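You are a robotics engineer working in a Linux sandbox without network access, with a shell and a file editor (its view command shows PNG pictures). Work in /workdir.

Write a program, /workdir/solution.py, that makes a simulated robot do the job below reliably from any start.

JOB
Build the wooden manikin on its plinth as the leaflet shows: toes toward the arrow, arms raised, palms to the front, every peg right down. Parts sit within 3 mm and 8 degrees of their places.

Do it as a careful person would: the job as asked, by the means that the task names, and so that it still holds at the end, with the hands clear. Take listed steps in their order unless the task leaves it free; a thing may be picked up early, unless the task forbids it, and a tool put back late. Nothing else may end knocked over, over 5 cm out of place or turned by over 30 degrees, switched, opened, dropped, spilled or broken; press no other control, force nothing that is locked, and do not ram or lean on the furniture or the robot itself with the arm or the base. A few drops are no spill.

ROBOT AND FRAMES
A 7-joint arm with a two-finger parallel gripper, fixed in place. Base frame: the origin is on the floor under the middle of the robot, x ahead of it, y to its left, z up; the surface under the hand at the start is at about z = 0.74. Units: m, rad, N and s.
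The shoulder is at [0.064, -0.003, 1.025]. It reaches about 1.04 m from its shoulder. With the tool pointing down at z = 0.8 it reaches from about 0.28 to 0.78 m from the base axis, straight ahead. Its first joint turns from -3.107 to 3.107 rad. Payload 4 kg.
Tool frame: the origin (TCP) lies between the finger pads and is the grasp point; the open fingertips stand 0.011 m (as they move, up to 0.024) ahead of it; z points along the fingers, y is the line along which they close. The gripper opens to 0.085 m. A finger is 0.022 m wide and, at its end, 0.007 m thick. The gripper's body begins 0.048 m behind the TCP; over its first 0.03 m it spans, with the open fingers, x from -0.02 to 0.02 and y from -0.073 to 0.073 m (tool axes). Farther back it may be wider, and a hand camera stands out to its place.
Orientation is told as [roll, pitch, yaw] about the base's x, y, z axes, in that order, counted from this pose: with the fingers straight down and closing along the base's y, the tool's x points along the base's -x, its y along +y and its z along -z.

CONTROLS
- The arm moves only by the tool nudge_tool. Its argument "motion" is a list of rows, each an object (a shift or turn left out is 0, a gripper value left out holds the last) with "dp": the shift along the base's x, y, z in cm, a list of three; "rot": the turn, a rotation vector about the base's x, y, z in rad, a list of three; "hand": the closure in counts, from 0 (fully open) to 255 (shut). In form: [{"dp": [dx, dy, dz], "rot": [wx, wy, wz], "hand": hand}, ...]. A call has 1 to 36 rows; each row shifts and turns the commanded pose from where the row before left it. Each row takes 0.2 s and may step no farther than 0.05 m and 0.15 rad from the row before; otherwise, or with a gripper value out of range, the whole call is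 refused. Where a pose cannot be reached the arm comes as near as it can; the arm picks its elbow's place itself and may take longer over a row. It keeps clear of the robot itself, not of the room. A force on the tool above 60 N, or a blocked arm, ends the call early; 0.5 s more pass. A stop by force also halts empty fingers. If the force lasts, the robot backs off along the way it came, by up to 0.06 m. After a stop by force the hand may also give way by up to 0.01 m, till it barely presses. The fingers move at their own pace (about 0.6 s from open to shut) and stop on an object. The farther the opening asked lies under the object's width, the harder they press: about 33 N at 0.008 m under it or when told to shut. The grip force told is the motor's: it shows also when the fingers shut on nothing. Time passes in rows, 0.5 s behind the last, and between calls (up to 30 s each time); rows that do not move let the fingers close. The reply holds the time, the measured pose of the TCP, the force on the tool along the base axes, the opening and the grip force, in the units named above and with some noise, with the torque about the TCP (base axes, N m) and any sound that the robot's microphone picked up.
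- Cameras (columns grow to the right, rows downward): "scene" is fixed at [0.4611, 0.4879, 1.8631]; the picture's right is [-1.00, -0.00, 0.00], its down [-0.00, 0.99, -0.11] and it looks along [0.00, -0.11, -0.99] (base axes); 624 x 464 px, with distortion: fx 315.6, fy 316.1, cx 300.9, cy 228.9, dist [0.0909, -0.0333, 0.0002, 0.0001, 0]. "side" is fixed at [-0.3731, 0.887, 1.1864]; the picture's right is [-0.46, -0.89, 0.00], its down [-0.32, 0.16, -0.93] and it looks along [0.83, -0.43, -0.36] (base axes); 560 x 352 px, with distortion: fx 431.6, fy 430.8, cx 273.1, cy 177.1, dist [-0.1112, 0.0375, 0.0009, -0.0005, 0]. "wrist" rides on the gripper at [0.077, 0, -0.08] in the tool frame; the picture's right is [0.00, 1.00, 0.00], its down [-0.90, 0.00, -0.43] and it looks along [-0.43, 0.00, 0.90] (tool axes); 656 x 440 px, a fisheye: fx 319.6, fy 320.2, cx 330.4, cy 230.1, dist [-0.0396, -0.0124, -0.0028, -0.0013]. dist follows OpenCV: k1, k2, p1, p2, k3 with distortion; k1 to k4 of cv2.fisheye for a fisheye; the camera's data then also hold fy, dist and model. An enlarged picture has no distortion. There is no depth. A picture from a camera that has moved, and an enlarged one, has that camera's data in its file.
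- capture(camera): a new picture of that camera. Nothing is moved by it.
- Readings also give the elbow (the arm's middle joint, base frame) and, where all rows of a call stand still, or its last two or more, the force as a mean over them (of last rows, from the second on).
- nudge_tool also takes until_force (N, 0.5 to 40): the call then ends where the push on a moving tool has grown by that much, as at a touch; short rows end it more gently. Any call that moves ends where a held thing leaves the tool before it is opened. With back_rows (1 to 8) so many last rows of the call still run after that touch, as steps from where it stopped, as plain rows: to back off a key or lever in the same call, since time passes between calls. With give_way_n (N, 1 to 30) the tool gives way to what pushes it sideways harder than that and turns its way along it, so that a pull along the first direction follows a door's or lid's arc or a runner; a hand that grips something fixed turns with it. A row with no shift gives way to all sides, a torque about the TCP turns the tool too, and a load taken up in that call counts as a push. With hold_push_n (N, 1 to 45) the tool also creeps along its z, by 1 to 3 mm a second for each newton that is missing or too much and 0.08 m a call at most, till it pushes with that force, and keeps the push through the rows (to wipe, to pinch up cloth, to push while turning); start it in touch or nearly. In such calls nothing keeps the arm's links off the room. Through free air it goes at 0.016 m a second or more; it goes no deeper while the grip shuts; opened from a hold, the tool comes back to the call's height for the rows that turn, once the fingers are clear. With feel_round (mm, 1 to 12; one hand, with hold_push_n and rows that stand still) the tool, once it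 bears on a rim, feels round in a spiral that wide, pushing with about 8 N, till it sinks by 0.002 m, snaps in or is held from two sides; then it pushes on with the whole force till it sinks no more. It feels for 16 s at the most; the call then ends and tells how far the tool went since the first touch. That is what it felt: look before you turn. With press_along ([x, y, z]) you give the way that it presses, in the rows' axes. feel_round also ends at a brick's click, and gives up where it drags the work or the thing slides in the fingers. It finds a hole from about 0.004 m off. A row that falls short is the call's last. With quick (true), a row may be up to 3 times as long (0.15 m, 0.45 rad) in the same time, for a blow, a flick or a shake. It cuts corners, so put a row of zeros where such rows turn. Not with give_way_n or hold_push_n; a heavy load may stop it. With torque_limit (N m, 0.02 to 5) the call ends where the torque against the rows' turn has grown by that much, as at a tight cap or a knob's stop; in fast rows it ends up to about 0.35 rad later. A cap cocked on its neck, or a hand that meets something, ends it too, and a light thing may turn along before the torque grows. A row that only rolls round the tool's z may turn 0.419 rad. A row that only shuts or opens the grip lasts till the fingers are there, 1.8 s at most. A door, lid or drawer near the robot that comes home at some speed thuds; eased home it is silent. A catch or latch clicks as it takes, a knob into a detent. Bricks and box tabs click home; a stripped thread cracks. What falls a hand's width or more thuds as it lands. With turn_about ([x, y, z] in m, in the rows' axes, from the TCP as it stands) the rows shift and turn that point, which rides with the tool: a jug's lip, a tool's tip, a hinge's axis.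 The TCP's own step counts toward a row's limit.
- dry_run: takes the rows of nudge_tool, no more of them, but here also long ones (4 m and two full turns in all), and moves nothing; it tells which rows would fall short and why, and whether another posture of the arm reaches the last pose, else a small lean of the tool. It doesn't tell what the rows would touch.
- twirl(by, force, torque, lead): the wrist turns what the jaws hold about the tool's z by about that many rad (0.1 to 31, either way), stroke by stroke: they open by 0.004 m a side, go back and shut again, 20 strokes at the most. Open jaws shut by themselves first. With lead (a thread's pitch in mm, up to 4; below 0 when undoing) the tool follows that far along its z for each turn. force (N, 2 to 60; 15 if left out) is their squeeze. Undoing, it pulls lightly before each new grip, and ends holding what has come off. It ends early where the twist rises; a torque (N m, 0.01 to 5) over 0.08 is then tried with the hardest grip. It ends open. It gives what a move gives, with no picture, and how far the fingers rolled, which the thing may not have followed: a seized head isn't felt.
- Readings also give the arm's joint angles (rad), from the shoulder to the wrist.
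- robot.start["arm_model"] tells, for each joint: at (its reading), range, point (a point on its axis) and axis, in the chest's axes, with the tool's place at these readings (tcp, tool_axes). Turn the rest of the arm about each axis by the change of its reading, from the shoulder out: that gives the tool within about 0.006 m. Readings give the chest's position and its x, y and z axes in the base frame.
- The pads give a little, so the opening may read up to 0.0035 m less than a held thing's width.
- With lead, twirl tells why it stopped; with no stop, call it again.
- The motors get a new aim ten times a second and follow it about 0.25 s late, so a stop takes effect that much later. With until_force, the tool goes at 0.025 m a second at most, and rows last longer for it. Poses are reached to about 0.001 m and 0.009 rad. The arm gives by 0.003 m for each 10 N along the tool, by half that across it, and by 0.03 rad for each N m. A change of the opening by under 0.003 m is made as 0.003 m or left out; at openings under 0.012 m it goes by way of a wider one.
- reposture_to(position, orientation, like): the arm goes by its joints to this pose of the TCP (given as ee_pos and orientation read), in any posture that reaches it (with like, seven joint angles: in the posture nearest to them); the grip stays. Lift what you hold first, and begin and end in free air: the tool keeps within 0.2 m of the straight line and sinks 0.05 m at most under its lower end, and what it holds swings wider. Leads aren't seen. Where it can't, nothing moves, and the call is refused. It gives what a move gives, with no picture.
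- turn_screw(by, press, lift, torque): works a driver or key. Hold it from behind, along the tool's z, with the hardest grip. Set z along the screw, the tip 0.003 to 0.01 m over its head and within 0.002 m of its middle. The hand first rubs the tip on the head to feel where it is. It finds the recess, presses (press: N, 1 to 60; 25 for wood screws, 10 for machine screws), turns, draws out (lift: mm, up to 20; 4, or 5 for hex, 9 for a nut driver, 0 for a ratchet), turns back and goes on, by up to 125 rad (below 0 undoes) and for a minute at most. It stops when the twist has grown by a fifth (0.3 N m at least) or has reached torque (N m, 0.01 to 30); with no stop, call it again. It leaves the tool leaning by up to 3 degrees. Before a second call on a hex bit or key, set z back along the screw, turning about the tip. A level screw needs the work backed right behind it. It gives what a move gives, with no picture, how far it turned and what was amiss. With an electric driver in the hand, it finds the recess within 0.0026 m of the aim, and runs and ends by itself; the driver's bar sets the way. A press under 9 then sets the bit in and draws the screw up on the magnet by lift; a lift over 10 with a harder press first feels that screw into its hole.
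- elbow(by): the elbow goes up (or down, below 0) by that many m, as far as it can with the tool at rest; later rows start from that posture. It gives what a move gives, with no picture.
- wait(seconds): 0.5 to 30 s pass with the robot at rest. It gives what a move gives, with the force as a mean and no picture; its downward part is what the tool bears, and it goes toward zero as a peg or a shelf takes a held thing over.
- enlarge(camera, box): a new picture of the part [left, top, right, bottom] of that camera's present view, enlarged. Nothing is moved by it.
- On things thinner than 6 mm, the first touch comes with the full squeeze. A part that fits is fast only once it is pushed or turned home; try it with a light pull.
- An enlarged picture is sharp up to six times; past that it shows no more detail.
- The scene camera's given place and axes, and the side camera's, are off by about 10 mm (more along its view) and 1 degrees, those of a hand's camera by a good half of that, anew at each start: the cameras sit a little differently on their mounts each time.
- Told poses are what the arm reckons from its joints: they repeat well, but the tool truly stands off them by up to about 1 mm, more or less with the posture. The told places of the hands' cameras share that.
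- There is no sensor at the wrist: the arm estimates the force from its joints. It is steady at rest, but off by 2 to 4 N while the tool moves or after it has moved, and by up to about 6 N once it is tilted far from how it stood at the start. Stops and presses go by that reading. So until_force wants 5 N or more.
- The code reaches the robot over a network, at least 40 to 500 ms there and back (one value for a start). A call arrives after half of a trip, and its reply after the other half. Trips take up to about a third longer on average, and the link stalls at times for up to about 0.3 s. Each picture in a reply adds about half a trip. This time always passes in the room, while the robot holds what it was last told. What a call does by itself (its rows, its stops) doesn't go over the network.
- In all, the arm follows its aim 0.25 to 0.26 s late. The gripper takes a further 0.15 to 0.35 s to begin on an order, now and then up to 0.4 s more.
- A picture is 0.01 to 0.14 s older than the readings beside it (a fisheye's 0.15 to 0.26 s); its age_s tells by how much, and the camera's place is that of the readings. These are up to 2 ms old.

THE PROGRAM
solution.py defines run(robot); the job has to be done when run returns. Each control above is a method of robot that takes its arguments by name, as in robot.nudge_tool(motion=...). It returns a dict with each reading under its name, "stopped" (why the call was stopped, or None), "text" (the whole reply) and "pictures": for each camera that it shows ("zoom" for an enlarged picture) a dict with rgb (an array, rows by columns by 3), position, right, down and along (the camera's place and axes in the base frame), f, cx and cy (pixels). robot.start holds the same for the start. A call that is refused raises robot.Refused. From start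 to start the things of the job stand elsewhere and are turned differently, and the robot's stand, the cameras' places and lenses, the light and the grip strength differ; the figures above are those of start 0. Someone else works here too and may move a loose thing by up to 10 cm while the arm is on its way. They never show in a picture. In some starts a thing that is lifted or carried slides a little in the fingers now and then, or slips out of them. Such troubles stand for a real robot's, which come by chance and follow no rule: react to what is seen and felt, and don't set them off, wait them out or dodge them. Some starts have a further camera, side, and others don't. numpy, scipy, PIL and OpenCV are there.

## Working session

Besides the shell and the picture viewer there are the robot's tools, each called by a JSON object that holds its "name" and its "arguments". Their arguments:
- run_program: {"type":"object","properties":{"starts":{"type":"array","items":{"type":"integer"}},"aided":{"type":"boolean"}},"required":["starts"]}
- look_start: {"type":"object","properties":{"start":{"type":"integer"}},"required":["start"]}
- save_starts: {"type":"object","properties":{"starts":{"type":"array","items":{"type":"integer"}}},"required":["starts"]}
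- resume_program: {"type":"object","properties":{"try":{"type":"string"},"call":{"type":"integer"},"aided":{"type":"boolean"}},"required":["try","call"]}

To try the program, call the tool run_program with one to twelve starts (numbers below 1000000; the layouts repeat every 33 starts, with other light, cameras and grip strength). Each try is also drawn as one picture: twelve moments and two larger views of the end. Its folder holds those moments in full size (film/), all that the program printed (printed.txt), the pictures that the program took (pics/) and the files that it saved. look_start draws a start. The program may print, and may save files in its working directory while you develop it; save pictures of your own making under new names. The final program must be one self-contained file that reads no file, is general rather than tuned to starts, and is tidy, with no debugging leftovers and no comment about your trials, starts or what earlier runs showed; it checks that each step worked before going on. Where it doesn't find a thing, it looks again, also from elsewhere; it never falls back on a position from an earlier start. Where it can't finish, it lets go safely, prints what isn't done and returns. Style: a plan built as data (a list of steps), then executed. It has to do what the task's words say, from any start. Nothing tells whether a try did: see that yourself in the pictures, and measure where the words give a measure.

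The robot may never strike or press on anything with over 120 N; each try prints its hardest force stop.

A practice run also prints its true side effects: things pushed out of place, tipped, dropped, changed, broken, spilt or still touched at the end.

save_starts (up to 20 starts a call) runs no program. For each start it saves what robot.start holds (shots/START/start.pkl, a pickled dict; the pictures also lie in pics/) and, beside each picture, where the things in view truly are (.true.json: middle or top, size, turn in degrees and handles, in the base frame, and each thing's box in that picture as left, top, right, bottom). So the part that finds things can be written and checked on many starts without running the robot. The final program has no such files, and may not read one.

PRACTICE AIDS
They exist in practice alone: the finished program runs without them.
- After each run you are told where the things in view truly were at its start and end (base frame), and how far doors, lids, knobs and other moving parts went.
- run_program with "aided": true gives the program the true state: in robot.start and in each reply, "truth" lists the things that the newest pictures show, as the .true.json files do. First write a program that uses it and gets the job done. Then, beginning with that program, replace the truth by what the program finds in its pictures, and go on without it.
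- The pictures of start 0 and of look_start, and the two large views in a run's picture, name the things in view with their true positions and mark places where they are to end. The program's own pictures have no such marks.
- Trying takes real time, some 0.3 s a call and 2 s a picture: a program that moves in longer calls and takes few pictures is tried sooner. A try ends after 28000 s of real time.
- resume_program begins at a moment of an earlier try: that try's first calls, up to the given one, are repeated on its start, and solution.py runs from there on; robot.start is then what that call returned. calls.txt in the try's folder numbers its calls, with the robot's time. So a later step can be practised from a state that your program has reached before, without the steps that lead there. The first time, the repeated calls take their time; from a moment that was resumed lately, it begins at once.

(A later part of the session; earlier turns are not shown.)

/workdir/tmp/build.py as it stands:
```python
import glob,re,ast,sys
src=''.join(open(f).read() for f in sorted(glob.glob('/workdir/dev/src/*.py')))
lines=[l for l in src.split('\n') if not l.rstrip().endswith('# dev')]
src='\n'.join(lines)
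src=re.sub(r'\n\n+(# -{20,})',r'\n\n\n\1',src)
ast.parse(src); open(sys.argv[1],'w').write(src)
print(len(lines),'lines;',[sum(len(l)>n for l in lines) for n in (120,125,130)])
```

{"name": "run_program", "arguments": {"starts": [306,189,241,195,171], "aided": true}}

```text
start 306: the program ran to its end; ended at 908 s after 513 calls; force stops 0; side effects: none; picture: runs/033_start306/film.png
truly, at the start (base frame, m): weighted plinth middle [0.453, 0.391, 0.75], turned -45.0 degrees; manikin hips middle [0.406, 0.528, 0.77], turned 37.0 degrees; manikin chest middle [0.721, 0.428, 0.775], turned 53.0 degrees; manikin head middle [0.404, 0.299, 0.771], turned 13.0 degrees; manikin foot middle [0.126, 0.771, 0.754], turned 159.0 degrees; manikin shin middle [0.202, 0.654, 0.784], turned -57.0 degrees; manikin thigh middle [0.243, 0.426, 0.752], turned 71.0 degrees; manikin upper arm middle [0.537, 0.269, 0.766], turned 135.0 degrees; manikin forearm middle [0.309, 0.325, 0.769], turned 129.0 degrees; manikin hand middle [0.567, 0.451, 0.764], turned -51.0 degrees; manikin foot middle [0.149, 0.455, 0.754], turned 91.0 degrees; manikin shin middle [0.235, 0.604, 0.784], turned -57.0 degrees; manikin thigh middle [0.285, 0.364, 0.752], turned 4.0 degrees; manikin upper arm middle [0.637, 0.17, 0.766], turned -45.0 degrees; manikin forearm middle [0.703, 0.312, 0.769], turned 8.0 degrees; manikin hand middle [0.529, 0.079, 0.764], turned 29.0 degrees
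truly, at the end (base frame, m): weighted plinth middle [0.453, 0.391, 0.75], turned -45.0 degrees; manikin hips middle [0.406, 0.528, 0.77], turned 37.0 degrees; manikin chest middle [0.721, 0.428, 0.775], turned 53.0 degrees; manikin head middle [0.404, 0.299, 0.771], turned 13.0 degrees; manikin foot middle [0.126, 0.771, 0.754], turned 159.0 degrees; manikin shin middle [0.202, 0.654, 0.784], turned -57.0 degrees; manikin thigh middle [0.243, 0.426, 0.752], turned 71.0 degrees; manikin upper arm middle [0.537, 0.269, 0.766], turned 135.0 degrees; manikin forearm middle [0.309, 0.325, 0.769], turned 129.0 degrees; manikin hand middle [0.567, 0.451, 0.764], turned -51.0 degrees; manikin foot middle [0.149, 0.455, 0.754], turned 91.0 degrees; manikin shin middle [0.235, 0.604, 0.784], turned -57.0 degrees; manikin thigh middle [0.285, 0.364, 0.752], turned 4.0 degrees; manikin upper arm middle [0.637, 0.17, 0.766], turned -45.0 degrees; manikin forearm middle [0.703, 0.312, 0.769], turned 8.0 degrees; manikin hand middle [0.556, 0.045, 0.746], turned 82.0 degrees

start 189: the program ran to its end; ended at 932 s after 537 calls; force stops 0; side effects: none; picture: runs/033_start189/film.png
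truly, at the start (base frame, m): weighted plinth middle [0.343, 0.377, 0.75], turned -45.0 degrees; manikin hips middle [0.268, 0.689, 0.77], turned -127.0 degrees; manikin chest middle [0.738, 0.247, 0.775], turned -130.0 degrees; manikin head middle [0.409, 0.443, 0.771], turned 9.0 degrees; manikin foot middle [0.368, 0.523, 0.754], turned 21.0 degrees; manikin shin middle [0.138, 0.582, 0.784], turned -44.0 degrees; manikin thigh middle [0.235, 0.332, 0.752], turned 24.0 degrees; manikin upper arm middle [0.513, 0.366, 0.766], turned 142.0 degrees; manikin forearm middle [0.588, 0.161, 0.769], turned -43.0 degrees; manikin hand middle [0.544, 0.192, 0.746], turned 104.0 degrees; manikin foot middle [0.124, 0.403, 0.754], turned -155.0 degrees; manikin shin middle [0.182, 0.54, 0.784], turned -44.0 degrees; manikin thigh middle [0.343, 0.631, 0.752], turned -57.0 degrees; manikin upper arm middle [0.624, 0.279, 0.766], turned -38.0 degrees; manikin forearm middle [0.4, 0.263, 0.769], turned -163.0 degrees; manikin hand middle [0.279, 0.265, 0.764], turned -41.0 degrees
truly, at the end (base frame, m): weighted plinth middle [0.343, 0.377, 0.75], turned -45.0 degrees; manikin hips middle [0.268, 0.689, 0.77], turned -127.0 degrees; manikin chest middle [0.782, 0.305, 0.756], turned -91.0 degrees; manikin head middle [0.409, 0.443, 0.771], turned 9.0 degrees; manikin foot middle [0.368, 0.523, 0.754], turned 21.0 degrees; manikin shin middle [0.138, 0.582, 0.784], turned -44.0 degrees; manikin thigh middle [0.235, 0.332, 0.752], turned 24.0 degrees; manikin upper arm middle [0.513, 0.366, 0.766], turned 142.0 degrees; manikin forearm middle [0.588, 0.161, 0.769], turned -43.0 degrees; manikin hand middle [0.557, 0.017, 0.746], turned -126.0 degrees; manikin foot middle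 [0.124, 0.403, 0.754], turned -155.0 degrees; manikin shin middle [0.182, 0.54, 0.784], turned -44.0 degrees; manikin thigh middle [0.343, 0.631, 0.752], turned -57.0 degrees; manikin upper arm middle [0.624, 0.279, 0.766], turned -38.0 degrees; manikin forearm middle [0.4, 0.263, 0.769], turned -163.0 degrees; manikin hand middle [0.279, 0.265, 0.764], turned -41.0 degrees

start 241: the program ran to its end; ended at 953 s after 517 calls; force stops 0; side effects: none; picture: runs/033_start241/film.png
truly, at the start (base frame, m): weighted plinth middle [0.482, 0.403, 0.75], turned -50.0 degrees; manikin hips middle [0.102, 0.6, 0.77], turned 161.0 degrees; manikin chest middle [0.73, 0.407, 0.775], turned -46.0 degrees; manikin head middle [0.8, 0.267, 0.771], turned -73.0 degrees; manikin foot middle [0.206, 0.421, 0.754], turned -53.0 degrees; manikin shin middle [0.266, 0.532, 0.784], turned -46.0 degrees; manikin thigh middle [0.438, 0.251, 0.752], turned 35.0 degrees; manikin upper arm middle [0.608, 0.199, 0.766], turned 135.0 degrees; manikin forearm middle [0.575, 0.029, 0.769], turned 167.0 degrees; manikin hand middle [0.454, 0.301, 0.764], turned -78.0 degrees; manikin foot middle [0.216, 0.686, 0.754], turned 133.0 degrees; manikin shin middle [0.308, 0.489, 0.784], turned -46.0 degrees; manikin thigh middle [0.366, 0.651, 0.752], turned -141.0 degrees; manikin upper arm middle [0.707, 0.099, 0.766], turned -45.0 degrees; manikin forearm middle [0.864, 0.204, 0.769], turned 56.0 degrees; manikin hand middle [0.594, 0.116, 0.764], turned -76.0 degrees
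truly, at the end (base frame, m): weighted plinth middle [0.482, 0.403, 0.75], turned -50.0 degrees; manikin hips middle [0.102, 0.6, 0.77], turned 161.0 degrees; manikin chest middle [0.73, 0.407, 0.775], turned -46.0 degrees; manikin head middle [0.8, 0.267, 0.771], turned -73.0 degrees; manikin foot middle [0.206, 0.421, 0.754], turned -53.0 degrees; manikin shin middle [0.266, 0.532, 0.784], turned -46.0 degrees; manikin thigh middle [0.438, 0.251, 0.752], turned 35.0 degrees; manikin upper arm middle [0.608, 0.199, 0.766], turned 135.0 degrees; manikin forearm middle [0.575, 0.029, 0.769], turned 167.0 degrees; manikin hand middle [0.271, 0.329, 0.746], turned 144.0 degrees; manikin foot middle [0.216, 0.686, 0.754], turned 133.0 degrees; manikin shin middle [0.308, 0.489, 0.784], turned -46.0 degrees; manikin thigh middle [0.366, 0.651, 0.752], turned -141.0 degrees; manikin upper arm middle [0.707, 0.099, 0.766], turned -45.0 degrees; manikin forearm middle [0.864, 0.204, 0.769], turned 56.0 degrees; manikin hand middle [0.594, 0.116, 0.764], turned -76.0 degrees

start 195: the program ran to its end; ended at 942 s after 450 calls; force stops 0; side effects: none; picture: runs/033_start195/film.png
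truly, at the start (base frame, m): weighted plinth middle [0.725, -0.016, 0.75], turned 4.0 degrees; manikin hips middle [0.715, -0.412, 0.77], turned 158.0 degrees; manikin chest middle [0.605, 0.195, 0.781], turned 90.0 degrees; manikin head middle [0.489, 0.421, 0.771], turned 99.0 degrees; manikin foot middle [0.702, -0.1, 0.749], turned -44.0 degrees; manikin shin middle [0.68, -0.29, 0.784], turned 90.0 degrees; manikin thigh middle [0.502, -0.069, 0.752], turned 80.0 degrees; manikin upper arm middle [0.68, 0.19, 0.766], turned -90.0 degrees; manikin forearm middle [0.48, 0.197, 0.769], turned 29.0 degrees; manikin hand middle [0.53, 0.097, 0.764], turned -50.0 degrees; manikin foot middle [0.58, -0.071, 0.754], turned -135.0 degrees; manikin shin middle [0.68, -0.23, 0.784], turned 90.0 degrees; manikin thigh middle [0.528, -0.366, 0.752], turned 155.0 degrees; manikin upper arm middle [0.68, 0.331, 0.766], turned 90.0 degrees; manikin forearm middle [0.752, 0.233, 0.748], turned 93.0 degrees; manikin hand middle [0.858, 0.175, 0.746], turned 156.0 degrees
truly, at the end (base frame, m): weighted plinth middle [0.725, -0.016, 0.75], turned 4.0 degrees; manikin hips middle [0.715, -0.412, 0.77], turned 158.0 degrees; manikin chest middle [0.605, 0.195, 0.781], turned 90.0 degrees; manikin head middle [0.489, 0.421, 0.771], turned 99.0 degrees; manikin foot middle [0.702, -0.1, 0.749], turned -44.0 degrees; manikin shin middle [0.68, -0.29, 0.784], turned 90.0 degrees; manikin thigh middle [0.502, -0.069, 0.752], turned 80.0 degrees; manikin upper arm middle [0.68, 0.19, 0.766], turned -90.0 degrees; manikin forearm middle [0.48, 0.197, 0.769], turned 29.0 degrees; manikin hand middle [0.53, 0.097, 0.764], turned -50.0 degrees; manikin foot middle [0.58, -0.071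, 0.754], turned -135.0 degrees; manikin shin middle [0.68, -0.23, 0.784], turned 90.0 degrees; manikin thigh middle [0.528, -0.366, 0.752], turned 155.0 degrees; manikin upper arm middle [0.68, 0.331, 0.766], turned 90.0 degrees; manikin forearm middle [0.752, 0.233, 0.748], turned 93.0 degrees; manikin hand middle [0.451, 0.3, 0.746], turned 99.0 degrees

start 171: the program ran to its end; ended at 930 s after 493 calls; force stops 0; side effects: none; picture: runs/033_start171/film.png
truly, at the start (base frame, m): weighted plinth middle [0.456, 0.452, 0.75], turned -49.0 degrees; manikin hips middle [0.252, 0.674, 0.77], turned -130.0 degrees; manikin chest middle [0.726, 0.39, 0.775], turned -52.0 degrees; manikin head middle [0.49, 0.312, 0.771], turned 13.0 degrees; manikin foot middle [0.396, 0.544, 0.754], turned -26.0 degrees; manikin shin middle [0.11, 0.564, 0.784], turned -44.0 degrees; manikin thigh middle [0.369, 0.408, 0.751], turned -40.0 degrees; manikin upper arm middle [0.497, 0.224, 0.766], turned 134.0 degrees; manikin forearm middle [0.583, 0.469, 0.769], turned 124.0 degrees; manikin hand middle [0.451, 0.059, 0.764], turned 155.0 degrees; manikin foot middle [0.296, 0.596, 0.749], turned -39.0 degrees; manikin shin middle [0.153, 0.522, 0.784], turned -44.0 degrees; manikin thigh middle [0.186, 0.401, 0.752], turned -104.0 degrees; manikin upper arm middle [0.659, 0.041, 0.747], turned 168.0 degrees; manikin forearm middle [0.728, 0.258, 0.769], turned 49.0 degrees; manikin hand middle [0.246, 0.327, 0.764], turned -85.0 degrees
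truly, at the end (base frame, m): weighted plinth middle [0.456, 0.452, 0.75], turned -49.0 degrees; manikin hips middle [0.252, 0.674, 0.77], turned -130.0 degrees; manikin chest middle [0.726, 0.39, 0.775], turned -52.0 degrees; manikin head middle [0.49, 0.312, 0.771], turned 13.0 degrees; manikin foot middle [0.396, 0.544, 0.754], turned -26.0 degrees; manikin shin middle [0.11, 0.564, 0.784], turned -44.0 degrees; manikin thigh middle [0.369, 0.408, 0.751], turned -40.0 degrees; manikin upper arm middle [0.497, 0.224, 0.766], turned 134.0 degrees; manikin forearm middle [0.583, 0.469, 0.769], turned 124.0 degrees; manikin hand middle [0.555, -0.03, 0.746], turned 172.0 degrees; manikin foot middle [0.296, 0.596, 0.749], turned -39.0 degrees; manikin shin middle [0.153, 0.522, 0.784], turned -44.0 degrees; manikin thigh middle [0.186, 0.401, 0.752], turned -104.0 degrees; manikin upper arm middle [0.659, 0.041, 0.747], turned 168.0 degrees; manikin forearm middle [0.728, 0.258, 0.769], turned 49.0 degrees; manikin hand middle [0.246, 0.327, 0.764], turned -85.0 degrees
```

```bash
cd /workdir; cp solution.py dev/exp_033.py; cp dev/final_031.py solution.py; for s in 306 189 241 195 171; do echo "#### $s"; awk '/explored/{on=1} on' runs/033_start$s/log.txt | grep -E "==|closed.*for (2|4)|first|TROUBLE|RESULT|no move|chest" | cut -c1-100 | awk '/==/{printf "\n"} {printf "%s |", $0}' | sed 's/  */ /g'; echo; done
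```

```text
#### 306
 422 TROUBLE the hand slipped out of the fingers |
 500 == turn plain w 46.4 tilt 8 to -82 [555. 45. 746.25] | 519 closed 47.3 for 46.4 [-1. -0.4 0.4] 30.5 | 553 RESULT heading -82 [553.9 44.22 746.53] |
 553 == turn forced w 46.4 tilt 9 to -172 [555. 45. 746.47] | 569 closed 47.3 for 46.4 [ 0.9 -0.1 1.3] 31.0 | 605 RESULT heading -172 [553.5 44.43 746.34] |
 605 == turn plain w 46.4 tilt 8 to -82 [555. 45. 746.26] | 619 closed 47.3 for 46.4 [-0.4 -0.4 0.3] 30.5 | 622 TROUBLE the hand slipped out of the fingers |
 691 == turn forced w 46.4 tilt 9 to 126 [555. 45. 746.3] | 712 closed 47.3 for 46.4 [ 0.7 -0.9 1. ] 30.2 | 747 RESULT heading 126 [554.28 44.69 746.08] |
 747 == turn plain w 46.4 tilt 7 to -99 [555. 45. 746.25] | 762 closed 47.3 for 46.4 [ 0.2 -0.4 0.8] 31.1 | 798 RESULT heading -98 [553.7 44.91 745.95] |
 798 == turn forced w 46.4 tilt 8 to -7 [555. 45. 746.21] | 815 closed 47.3 for 46.4 [ 0.3 -1.5 1.4] 30.9 | 850 RESULT heading -7 [554.89 46.08 746.06] |
 850 == turn plain w 46.4 tilt 8 to 173 [555. 45. 746.31] | 869 closed 47.3 for 46.4 [-0.5 -1.2 0.4] 30.5 | 908 RESULT heading 172 [554.66 44.93 746.09] |
#### 189

 432 == turn plain w 46.4 tilt 7 to 172 [555. 15. 746.09] | 454 closed 47.3 for 46.4 [ 0.5 -1.4 0.5] 34.9 | 492 RESULT heading 172 [553.6 14.47 746.33] |
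 492 == turn forced w 46.4 tilt 6 to -9 [555. 15. 746.13] | 505 closed 47.3 for 46.4 [-0.5 -0.6 2.5] 34.7 | 543 RESULT heading -9 [554.71 15.13 745.67] |
 543 == turn plain w 46.4 tilt 8 to 173 [555. 15. 746.03] | 561 closed 47.3 for 46.4 [ 0.1 -0.8 2. ] 34.6 | 604 RESULT heading 172 [555.4 15.02 746.24] |
 604 == turn forced w 46.4 tilt 7 to -99 [555. 15. 746.1] | 620 closed 47.3 for 46.4 [ 0.6 1.7 -0.3] 34.8 | 653 RESULT heading -99 [554.47 15.23 746.36] |
 653 == turn plain w 46.4 tilt 7 to -8 [555. 15. 746.06] | 667 closed 47.3 for 46.4 [ 0.2 -0.2 1.8] 34.9 | 703 RESULT heading -7 [553.98 14.37 746.15] |
 703 == turn forced w 46.4 tilt 8 to 83 [555. 15. 746.03] | 720 closed 47.3 for 46.4 [-0.4 0.8 0.8] 35.0 | 754 RESULT heading 82 [553.66 15.46 746.39] |
 754 == turn plain w 46.4 tilt 9 to 172 [555. 15. 746.13] | 769 closed 47.3 for 46.4 [0.9 1. 2.1] 34.8 | 804 RESULT heading 171 [553.3 14.67 746.01] |
 804 == turn forced w 46.4 tilt 8 to -8 [555. 15. 746.07] | 821 closed 47.3 for 46.4 [ 2.3 -0.6 1.2] 34.7 | 832 TROUBLE the arm was stopped on its way |
 872 == turn plain w 46.4 tilt 7 to 143 [555. 15. 746.07] | 894 closed 47.3 for 46.4 [0.6 1.4 1. ] 34.6 | 932 RESULT heading 144 [555.44 16.6 746.12] |
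#### 241

 483 == turn plain w 46.4 tilt 7 to 54 [270. 330. 745.57] | 500 closed 47.4 for 46.4 [-0.8 -0.3 0.5] 41.5 | 507 TROUBLE the arm was stopped on its way |
 522 == turn forced w 46.4 tilt 7 to 53 [270. 330. 745.58] | 538 closed 47.4 for 46.4 [ 0. 0.2 -0.6] 42.0 | 578 RESULT heading 53 [270.48 330.33 746.05] |
 578 == turn plain w 46.4 tilt 7 to 143 [270. 330. 745.58] | 597 closed 47.4 for 46.4 [ 0.5 -0.9 -0.7] 41.8 | 643 RESULT heading 143 [270.23 329.64 745.67] |
 643 == turn forced w 46.4 tilt 7 to -127 [270. 330. 745.57] | 665 closed 47.4 for 46.4 [ 0.1 0.4 -0.4] 41.3 | 704 RESULT heading -127 [269.87 330.39 746.16] |
 704 == turn plain w 46.4 tilt 7 to 143 [270. 330. 745.57] | 720 closed 47.4 for 46.4 [ 0.9 -0.4 -1.2] 41.3 | 764 RESULT heading 143 [270.91 329.74 745.97] |
 764 == turn forced w 46.4 tilt 7 to 53 [270. 330. 745.59] | 789 closed 47.4 for 46.4 [ 0.1 -0.8 -0.9] 40.9 | 829 RESULT heading 53 [269.33 329.85 745.89] |
 829 == turn plain w 46.4 tilt 9 to -37 [270. 330. 745.59] | 846 closed 47.4 for 46.4 [ 0.3 -0.3 -1.1] 41.7 | 892 RESULT heading -36 [270.1 329.17 745.66] |
 892 == turn forced w 46.4 tilt 9 to 53 [270. 330. 745.61] | 914 closed 47.4 for 46.4 [-0.3 -0.4 -1.2] 41.5 | 952 RESULT heading 54 [270.7 329.17 745.95] |
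#### 195

 446 == turn plain w 20.4 tilt 43 to -81 [450. 300. 745.4] | 470 first 19.2 | 472 closed 19.2 for 20.4 [ 1.3 -0.3 1.2] 19.6 | 532 RESULT heading -84 [448.14 300.09 745.69] |
 532 == turn forced w 46.4 tilt 8 to 98 [450. 300. 745.38] | 558 closed 47.3 for 46.4 [-1.1 -0.3 1.2] 19.4 | 608 RESULT heading 99 [451.21 301.14 745.61] |
 608 == turn plain w 46.4 tilt 7 to -172 [450. 300. 745.4] | 633 closed 47.3 for 46.4 [ 0.6 -0.4 -0.4] 19.2 | 678 RESULT heading -173 [449.73 299.95 745.81] |
 678 == turn forced w 46.4 tilt 7 to 98 [450. 300. 745.4] | 701 closed 47.3 for 46.4 [ 0.6 -1.5 0. ] 20.1 | 741 RESULT heading 98 [449.92 300.04 745.85] |
 741 == turn plain w 46.4 tilt 7 to 8 [450. 300. 745.41] | 758 closed 47.3 for 46.4 [ 0.4 -0.7 1.5] 19.7 | 802 RESULT heading 8 [451.31 300.48 746.07] |
 802 == turn forced w 46.4 tilt 6 to 145 [450. 300. 745.47] | 821 closed 47.3 for 46.4 [-1.7 0.2 -0.2] 19.6 | 871 RESULT heading 144 [450.62 299.85 745.46] |
 871 == turn plain w 46.4 tilt 7 to 9 [450. 300. 745.48] | 894 closed 47.3 for 46.4 [ 0.5 -0.7 0.9] 19.4 | 941 RESULT heading 8 [450.79 299.93 745.73] |
#### 171

 473 == turn plain w 46.4 tilt 9 to -9 [555. -30. 746.55] | 493 closed 47.3 for 46.4 [1.4 0.3 1.2] 38.1 | 531 RESULT heading -9 [554.62 -30.44 746.73] |
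 531 == turn forced w 46.4 tilt 7 to -98 [555. -30. 746.39] | 549 closed 47.3 for 46.4 [-0.6 0.5 0.5] 38.7 | 592 RESULT heading -98 [555.31 -30.18 746.6 ] |
 592 == turn plain w 46.4 tilt 7 to 37 [555. -30. 746.35] | 609 closed 47.3 for 46.4 [0.3 0.3 1.6] 39.0 | 655 RESULT heading 38 [555.07 -30.52 746.5 ] |
 655 == turn forced w 46.4 tilt 9 to 127 [555. -30. 746.41] | 675 closed 47.3 for 46.4 [1.2 0.4 1.2] 38.8 | 713 RESULT heading 126 [555.19 -30.58 746.61] |
 713 == turn plain w 46.4 tilt 9 to 36 [555. -30. 746.43] | 726 closed 47.3 for 46.4 [0.8 0.5 1.3] 38.1 | 764 RESULT heading 35 [555. -29.75 746.37] |
 764 == turn forced w 46.4 tilt 8 to 127 [555. -30. 746.39] | 778 closed 47.3 for 46.4 [1.4 0.7 0.3] 38.5 | 816 RESULT heading 126 [554.75 -30.03 746.39] |
 816 == turn plain w 46.4 tilt 9 to -9 [555. -30. 746.44] | 833 closed 47.3 for 46.4 [0.9 1.1 1.7] 38.8 | 872 RESULT heading -10 [555.07 -29.69 746.14] |
 872 == turn forced w 46.4 tilt 7 to -98 [555. -30. 746.39] | 887 closed 47.3 for 46.4 [ 0.3 -0.2 2. ] 38.3 | 930 RESULT heading -98 [554.68 -30.72 746.4 ] |
```

```bash
cd /workdir; awk '$1>=821 && $1<=872' runs/033_start189/log.txt | grep -v seek | cut -c1-200; echo; awk '$1>=500 && $1<=522' runs/033_start241/log.txt | grep -v seek | cut -c1-200; grep -n chest runs/033_start189/log.txt; python3 - <<'E'
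import cv2, glob, numpy as np
fs=sorted(glob.glob('/workdir/runs/033_start189/film/*')); print(fs)
E
```

```text
 821    closed 47.3 for 46.4 [ 2.3 -0.6  1.2] 34.7
 825    other rest 90
 832       stopped: stopped in row 29: the held thing left the tool; the commanded pose is now the measured on [ 0.  -1.   0.6]
 832 TROUBLE the arm was stopped on its way
 853    spot [553.53  15.02] hand [504.14  28.33 746.14] 0.86
 872    spot [504.14  28.33] hand [504.21  28.43 746.24] 0.85
 872         lead inf tilt 92
 872 == turn plain w 46.4 tilt 7 to 143 [555.    15.   746.07]

 500    closed 47.4 for 46.4 [-0.8 -0.3  0.5] 41.5
 507       stopped: stopped in row 13: the held thing left the tool; the commanded pose is now the measured on [ 0.3  0.5 -0.7]
 507 TROUBLE the arm was stopped on its way
 522    spot [294.97 393.15] hand [320.29 384.03 746.22] 0.88
 522         lead inf tilt 92
 522 == turn forced w 46.4 tilt 7 to 53 [270.   330.   745.58]
39: 322    spot [740.03 246.16] chest [781.31 304.78 756.12] 0.60
40: 345    spot [781.31 304.78] chest [781.24 304.84 756.07] 0.71
['/workdir/runs/033_start189/film/00_0s.png', '/workdir/runs/033_start189/film/01_30s.png', '/workdir/runs/033_start189/film/02_67s.png', '/workdir/runs/033_start189/film/03_109s.png', '/workdir/runs/033_start189/film/04_161s.png', '/workdir/runs/033_start189/film/05_233s.png', '/workdir/runs/033_start189/film/06_292s.png', '/workdir/runs/033_start189/film/07_418s.png', '/workdir/runs/033_start189/film/08_578s.png', '/workdir/runs/033_start189/film/09_716s.png', '/workdir/runs/033_start189/film/10_839s.png', '/workdir/runs/033_start189/film/11_932s.png']
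```

View /workdir/runs/033_start189/film.png

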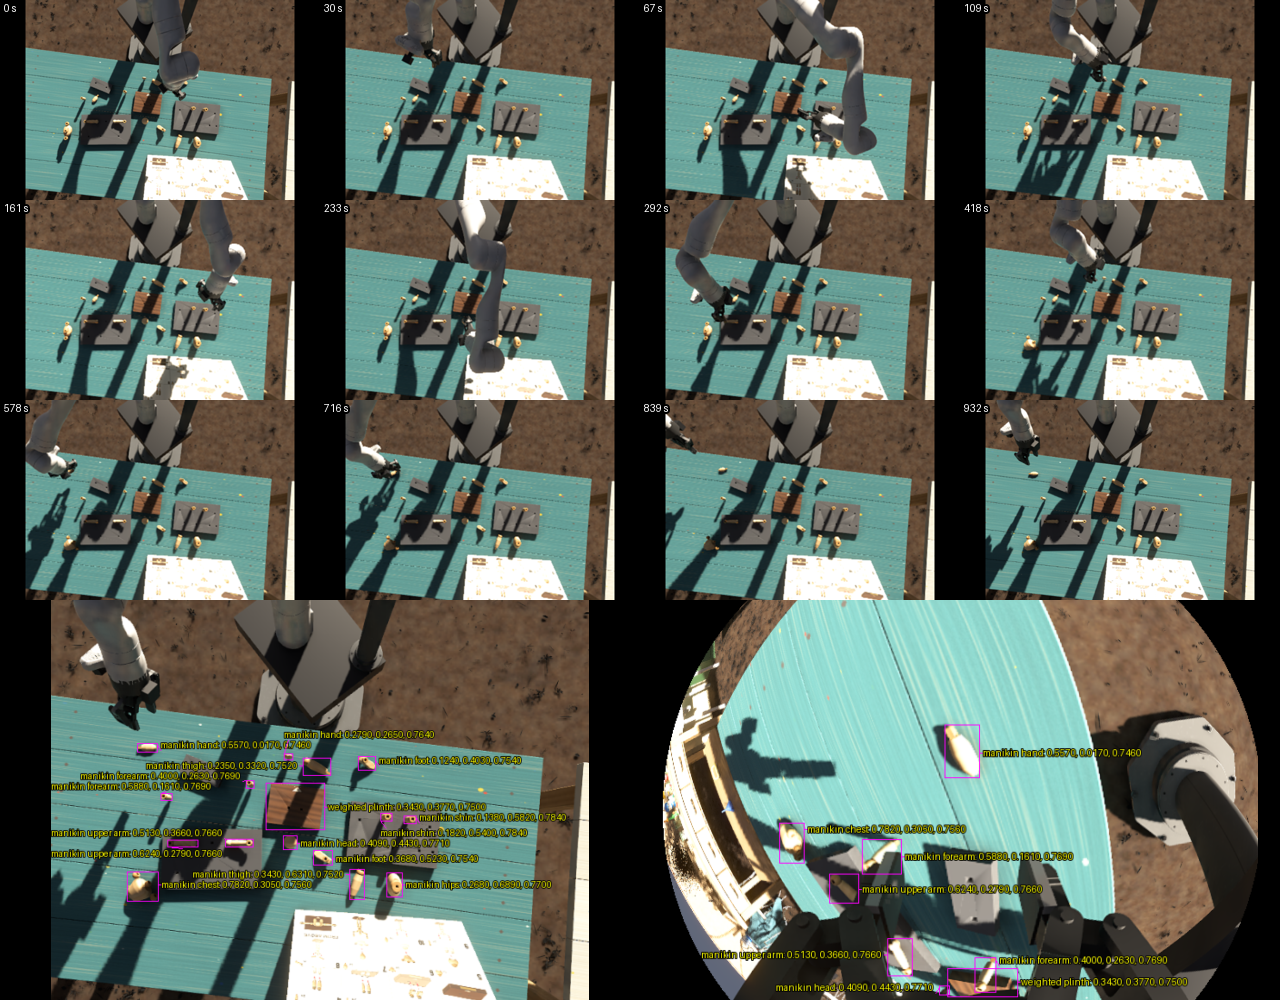

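```bash
cd /workdir/tmp; python3 build.py ../solution.py; python3 lint.py ../solution.py; cd ..; python3 -m py_compile solution.py && diff dev/final_031.py solution.py; awk 'length>120' solution.py | wc -l; cp solution.py dev/final_034.py; cp -r dev/src dev/src_034; ls runs | grep -E "start3(3|4|5|6)[0-9]$"
```

```text
2372 lines; [0, 0, 0]
unused {'__post_init__', '__init__', '_'}
undefined set()
['        light = sign * np.log([sample(view.rgb, view.pixels(spots))[:, 2] + 10 for view in views])']
277c277
<             [((0, 0, 19), Y, 0), ((0, 0, 17), X, 1.2), END_TO_END,
---
>             [((0, 0, 19), Y, 0), ((0, 0, 17), X, 1.2), ((0, 0, 10), Z, 0.2),
1841,1842c1841,1842
<     def rest_for(self, held, width, near):
<         """Where and how to put down a part as it lies in the fingers."""
---
>     def rest_for(self, held, width, near, planned=None):
>         """Where and how to put down a part as it lies in the fingers, with the tool turned as planned if it can be."""
1845,1848c1845,1850
<         costs = [rest.cost_as_held(held, width) + rest.risk for rest in rests]
<         if min(costs) < np.inf:
<             return rests[np.argmin(costs)]
<         tool = hanging(places[0])
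---
>         costs = np.array([rest.cost_as_held(held, width) + rest.risk for rest in rests])
>         if planned is not None:
>             costs += [np.linalg.norm(difference(rest.pose, planned @ held.pose)[0]) for rest in rests]
>         if costs.min() < np.inf:
>             return rests[costs.argmin()]
>         tool = hanging(places[0]) if planned is None else planned
1850c1852
<         return Site(self.room, held.kind, tool @ held.pose, rests[0].cloud)
---
>         return Site(self.room, held.kind, tool @ held.pose, self.room.cloud(tool[:3, 3]))
1931c1933
< PATIENCE = 15             # tries in a row without a step forward
---
> PATIENCE = 24             # tries in a row without a step forward
1934a1937,1941
> def edgewise(part, tool):
>     """Whether the fingers close on the edges of an oval part, which may then roll between them."""
>     return part.kind.ways == 2 and abs(part.pose[:3, 0] @ tool[:3, 1]) > 0.7
> 
> 
1963a1971,1972
>             if edgewise(part, tool):
>                 arm.rest(2.0)   # if it rolls, it is to do so before it is lifted
2021c2030
<             edgewise = before.kind.ways == 2 and abs(before.pose[:3, 0] @ tool[:3, 1]) > 0.7
---
>             rolls = (0, 90) if edgewise(before, tool) else (0,)
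2023c2032
<                       for shift in (0 * Z, -0.008 * Z, 0.008 * tool[:3, 2]) for roll in ((0, 90) if edgewise else (0,))]
---
>                       for shift in (0 * Z, -0.008 * Z, 0.008 * tool[:3, 2]) for roll in rolls]
2059,2060c2068,2069
<     def put_down(self, rest=None):
<         """Sets the held part on the table, at a site if it can, and looks how it lies."""
---
>     def put_down(self, move=None):
>         """Sets the held part on the table, as a move has it if it can, and looks how it lies."""
2061a2071
>         rest, planned = (move.target, move.target.pose @ move.grip) if move else (None, None)
2065c2075
<                 rest = Planner(self.room).rest_for(arm.held, arm.opening, arm.tool[:3, 3])
---
>                 rest = Planner(self.room).rest_for(arm.held, arm.opening, arm.tool[:3, 3], planned)
2303c2313
<         return self.hand.put_down(move.target)
---
>         return self.hand.put_down(move)
0
```

```bash
cd /workdir; cmp solution.py dev/final_034.py && echo same; python3 -m py_compile solution.py && echo ok; wc solution.py
```

```text
same
ok
  2374  14613 119160 solution.py
```

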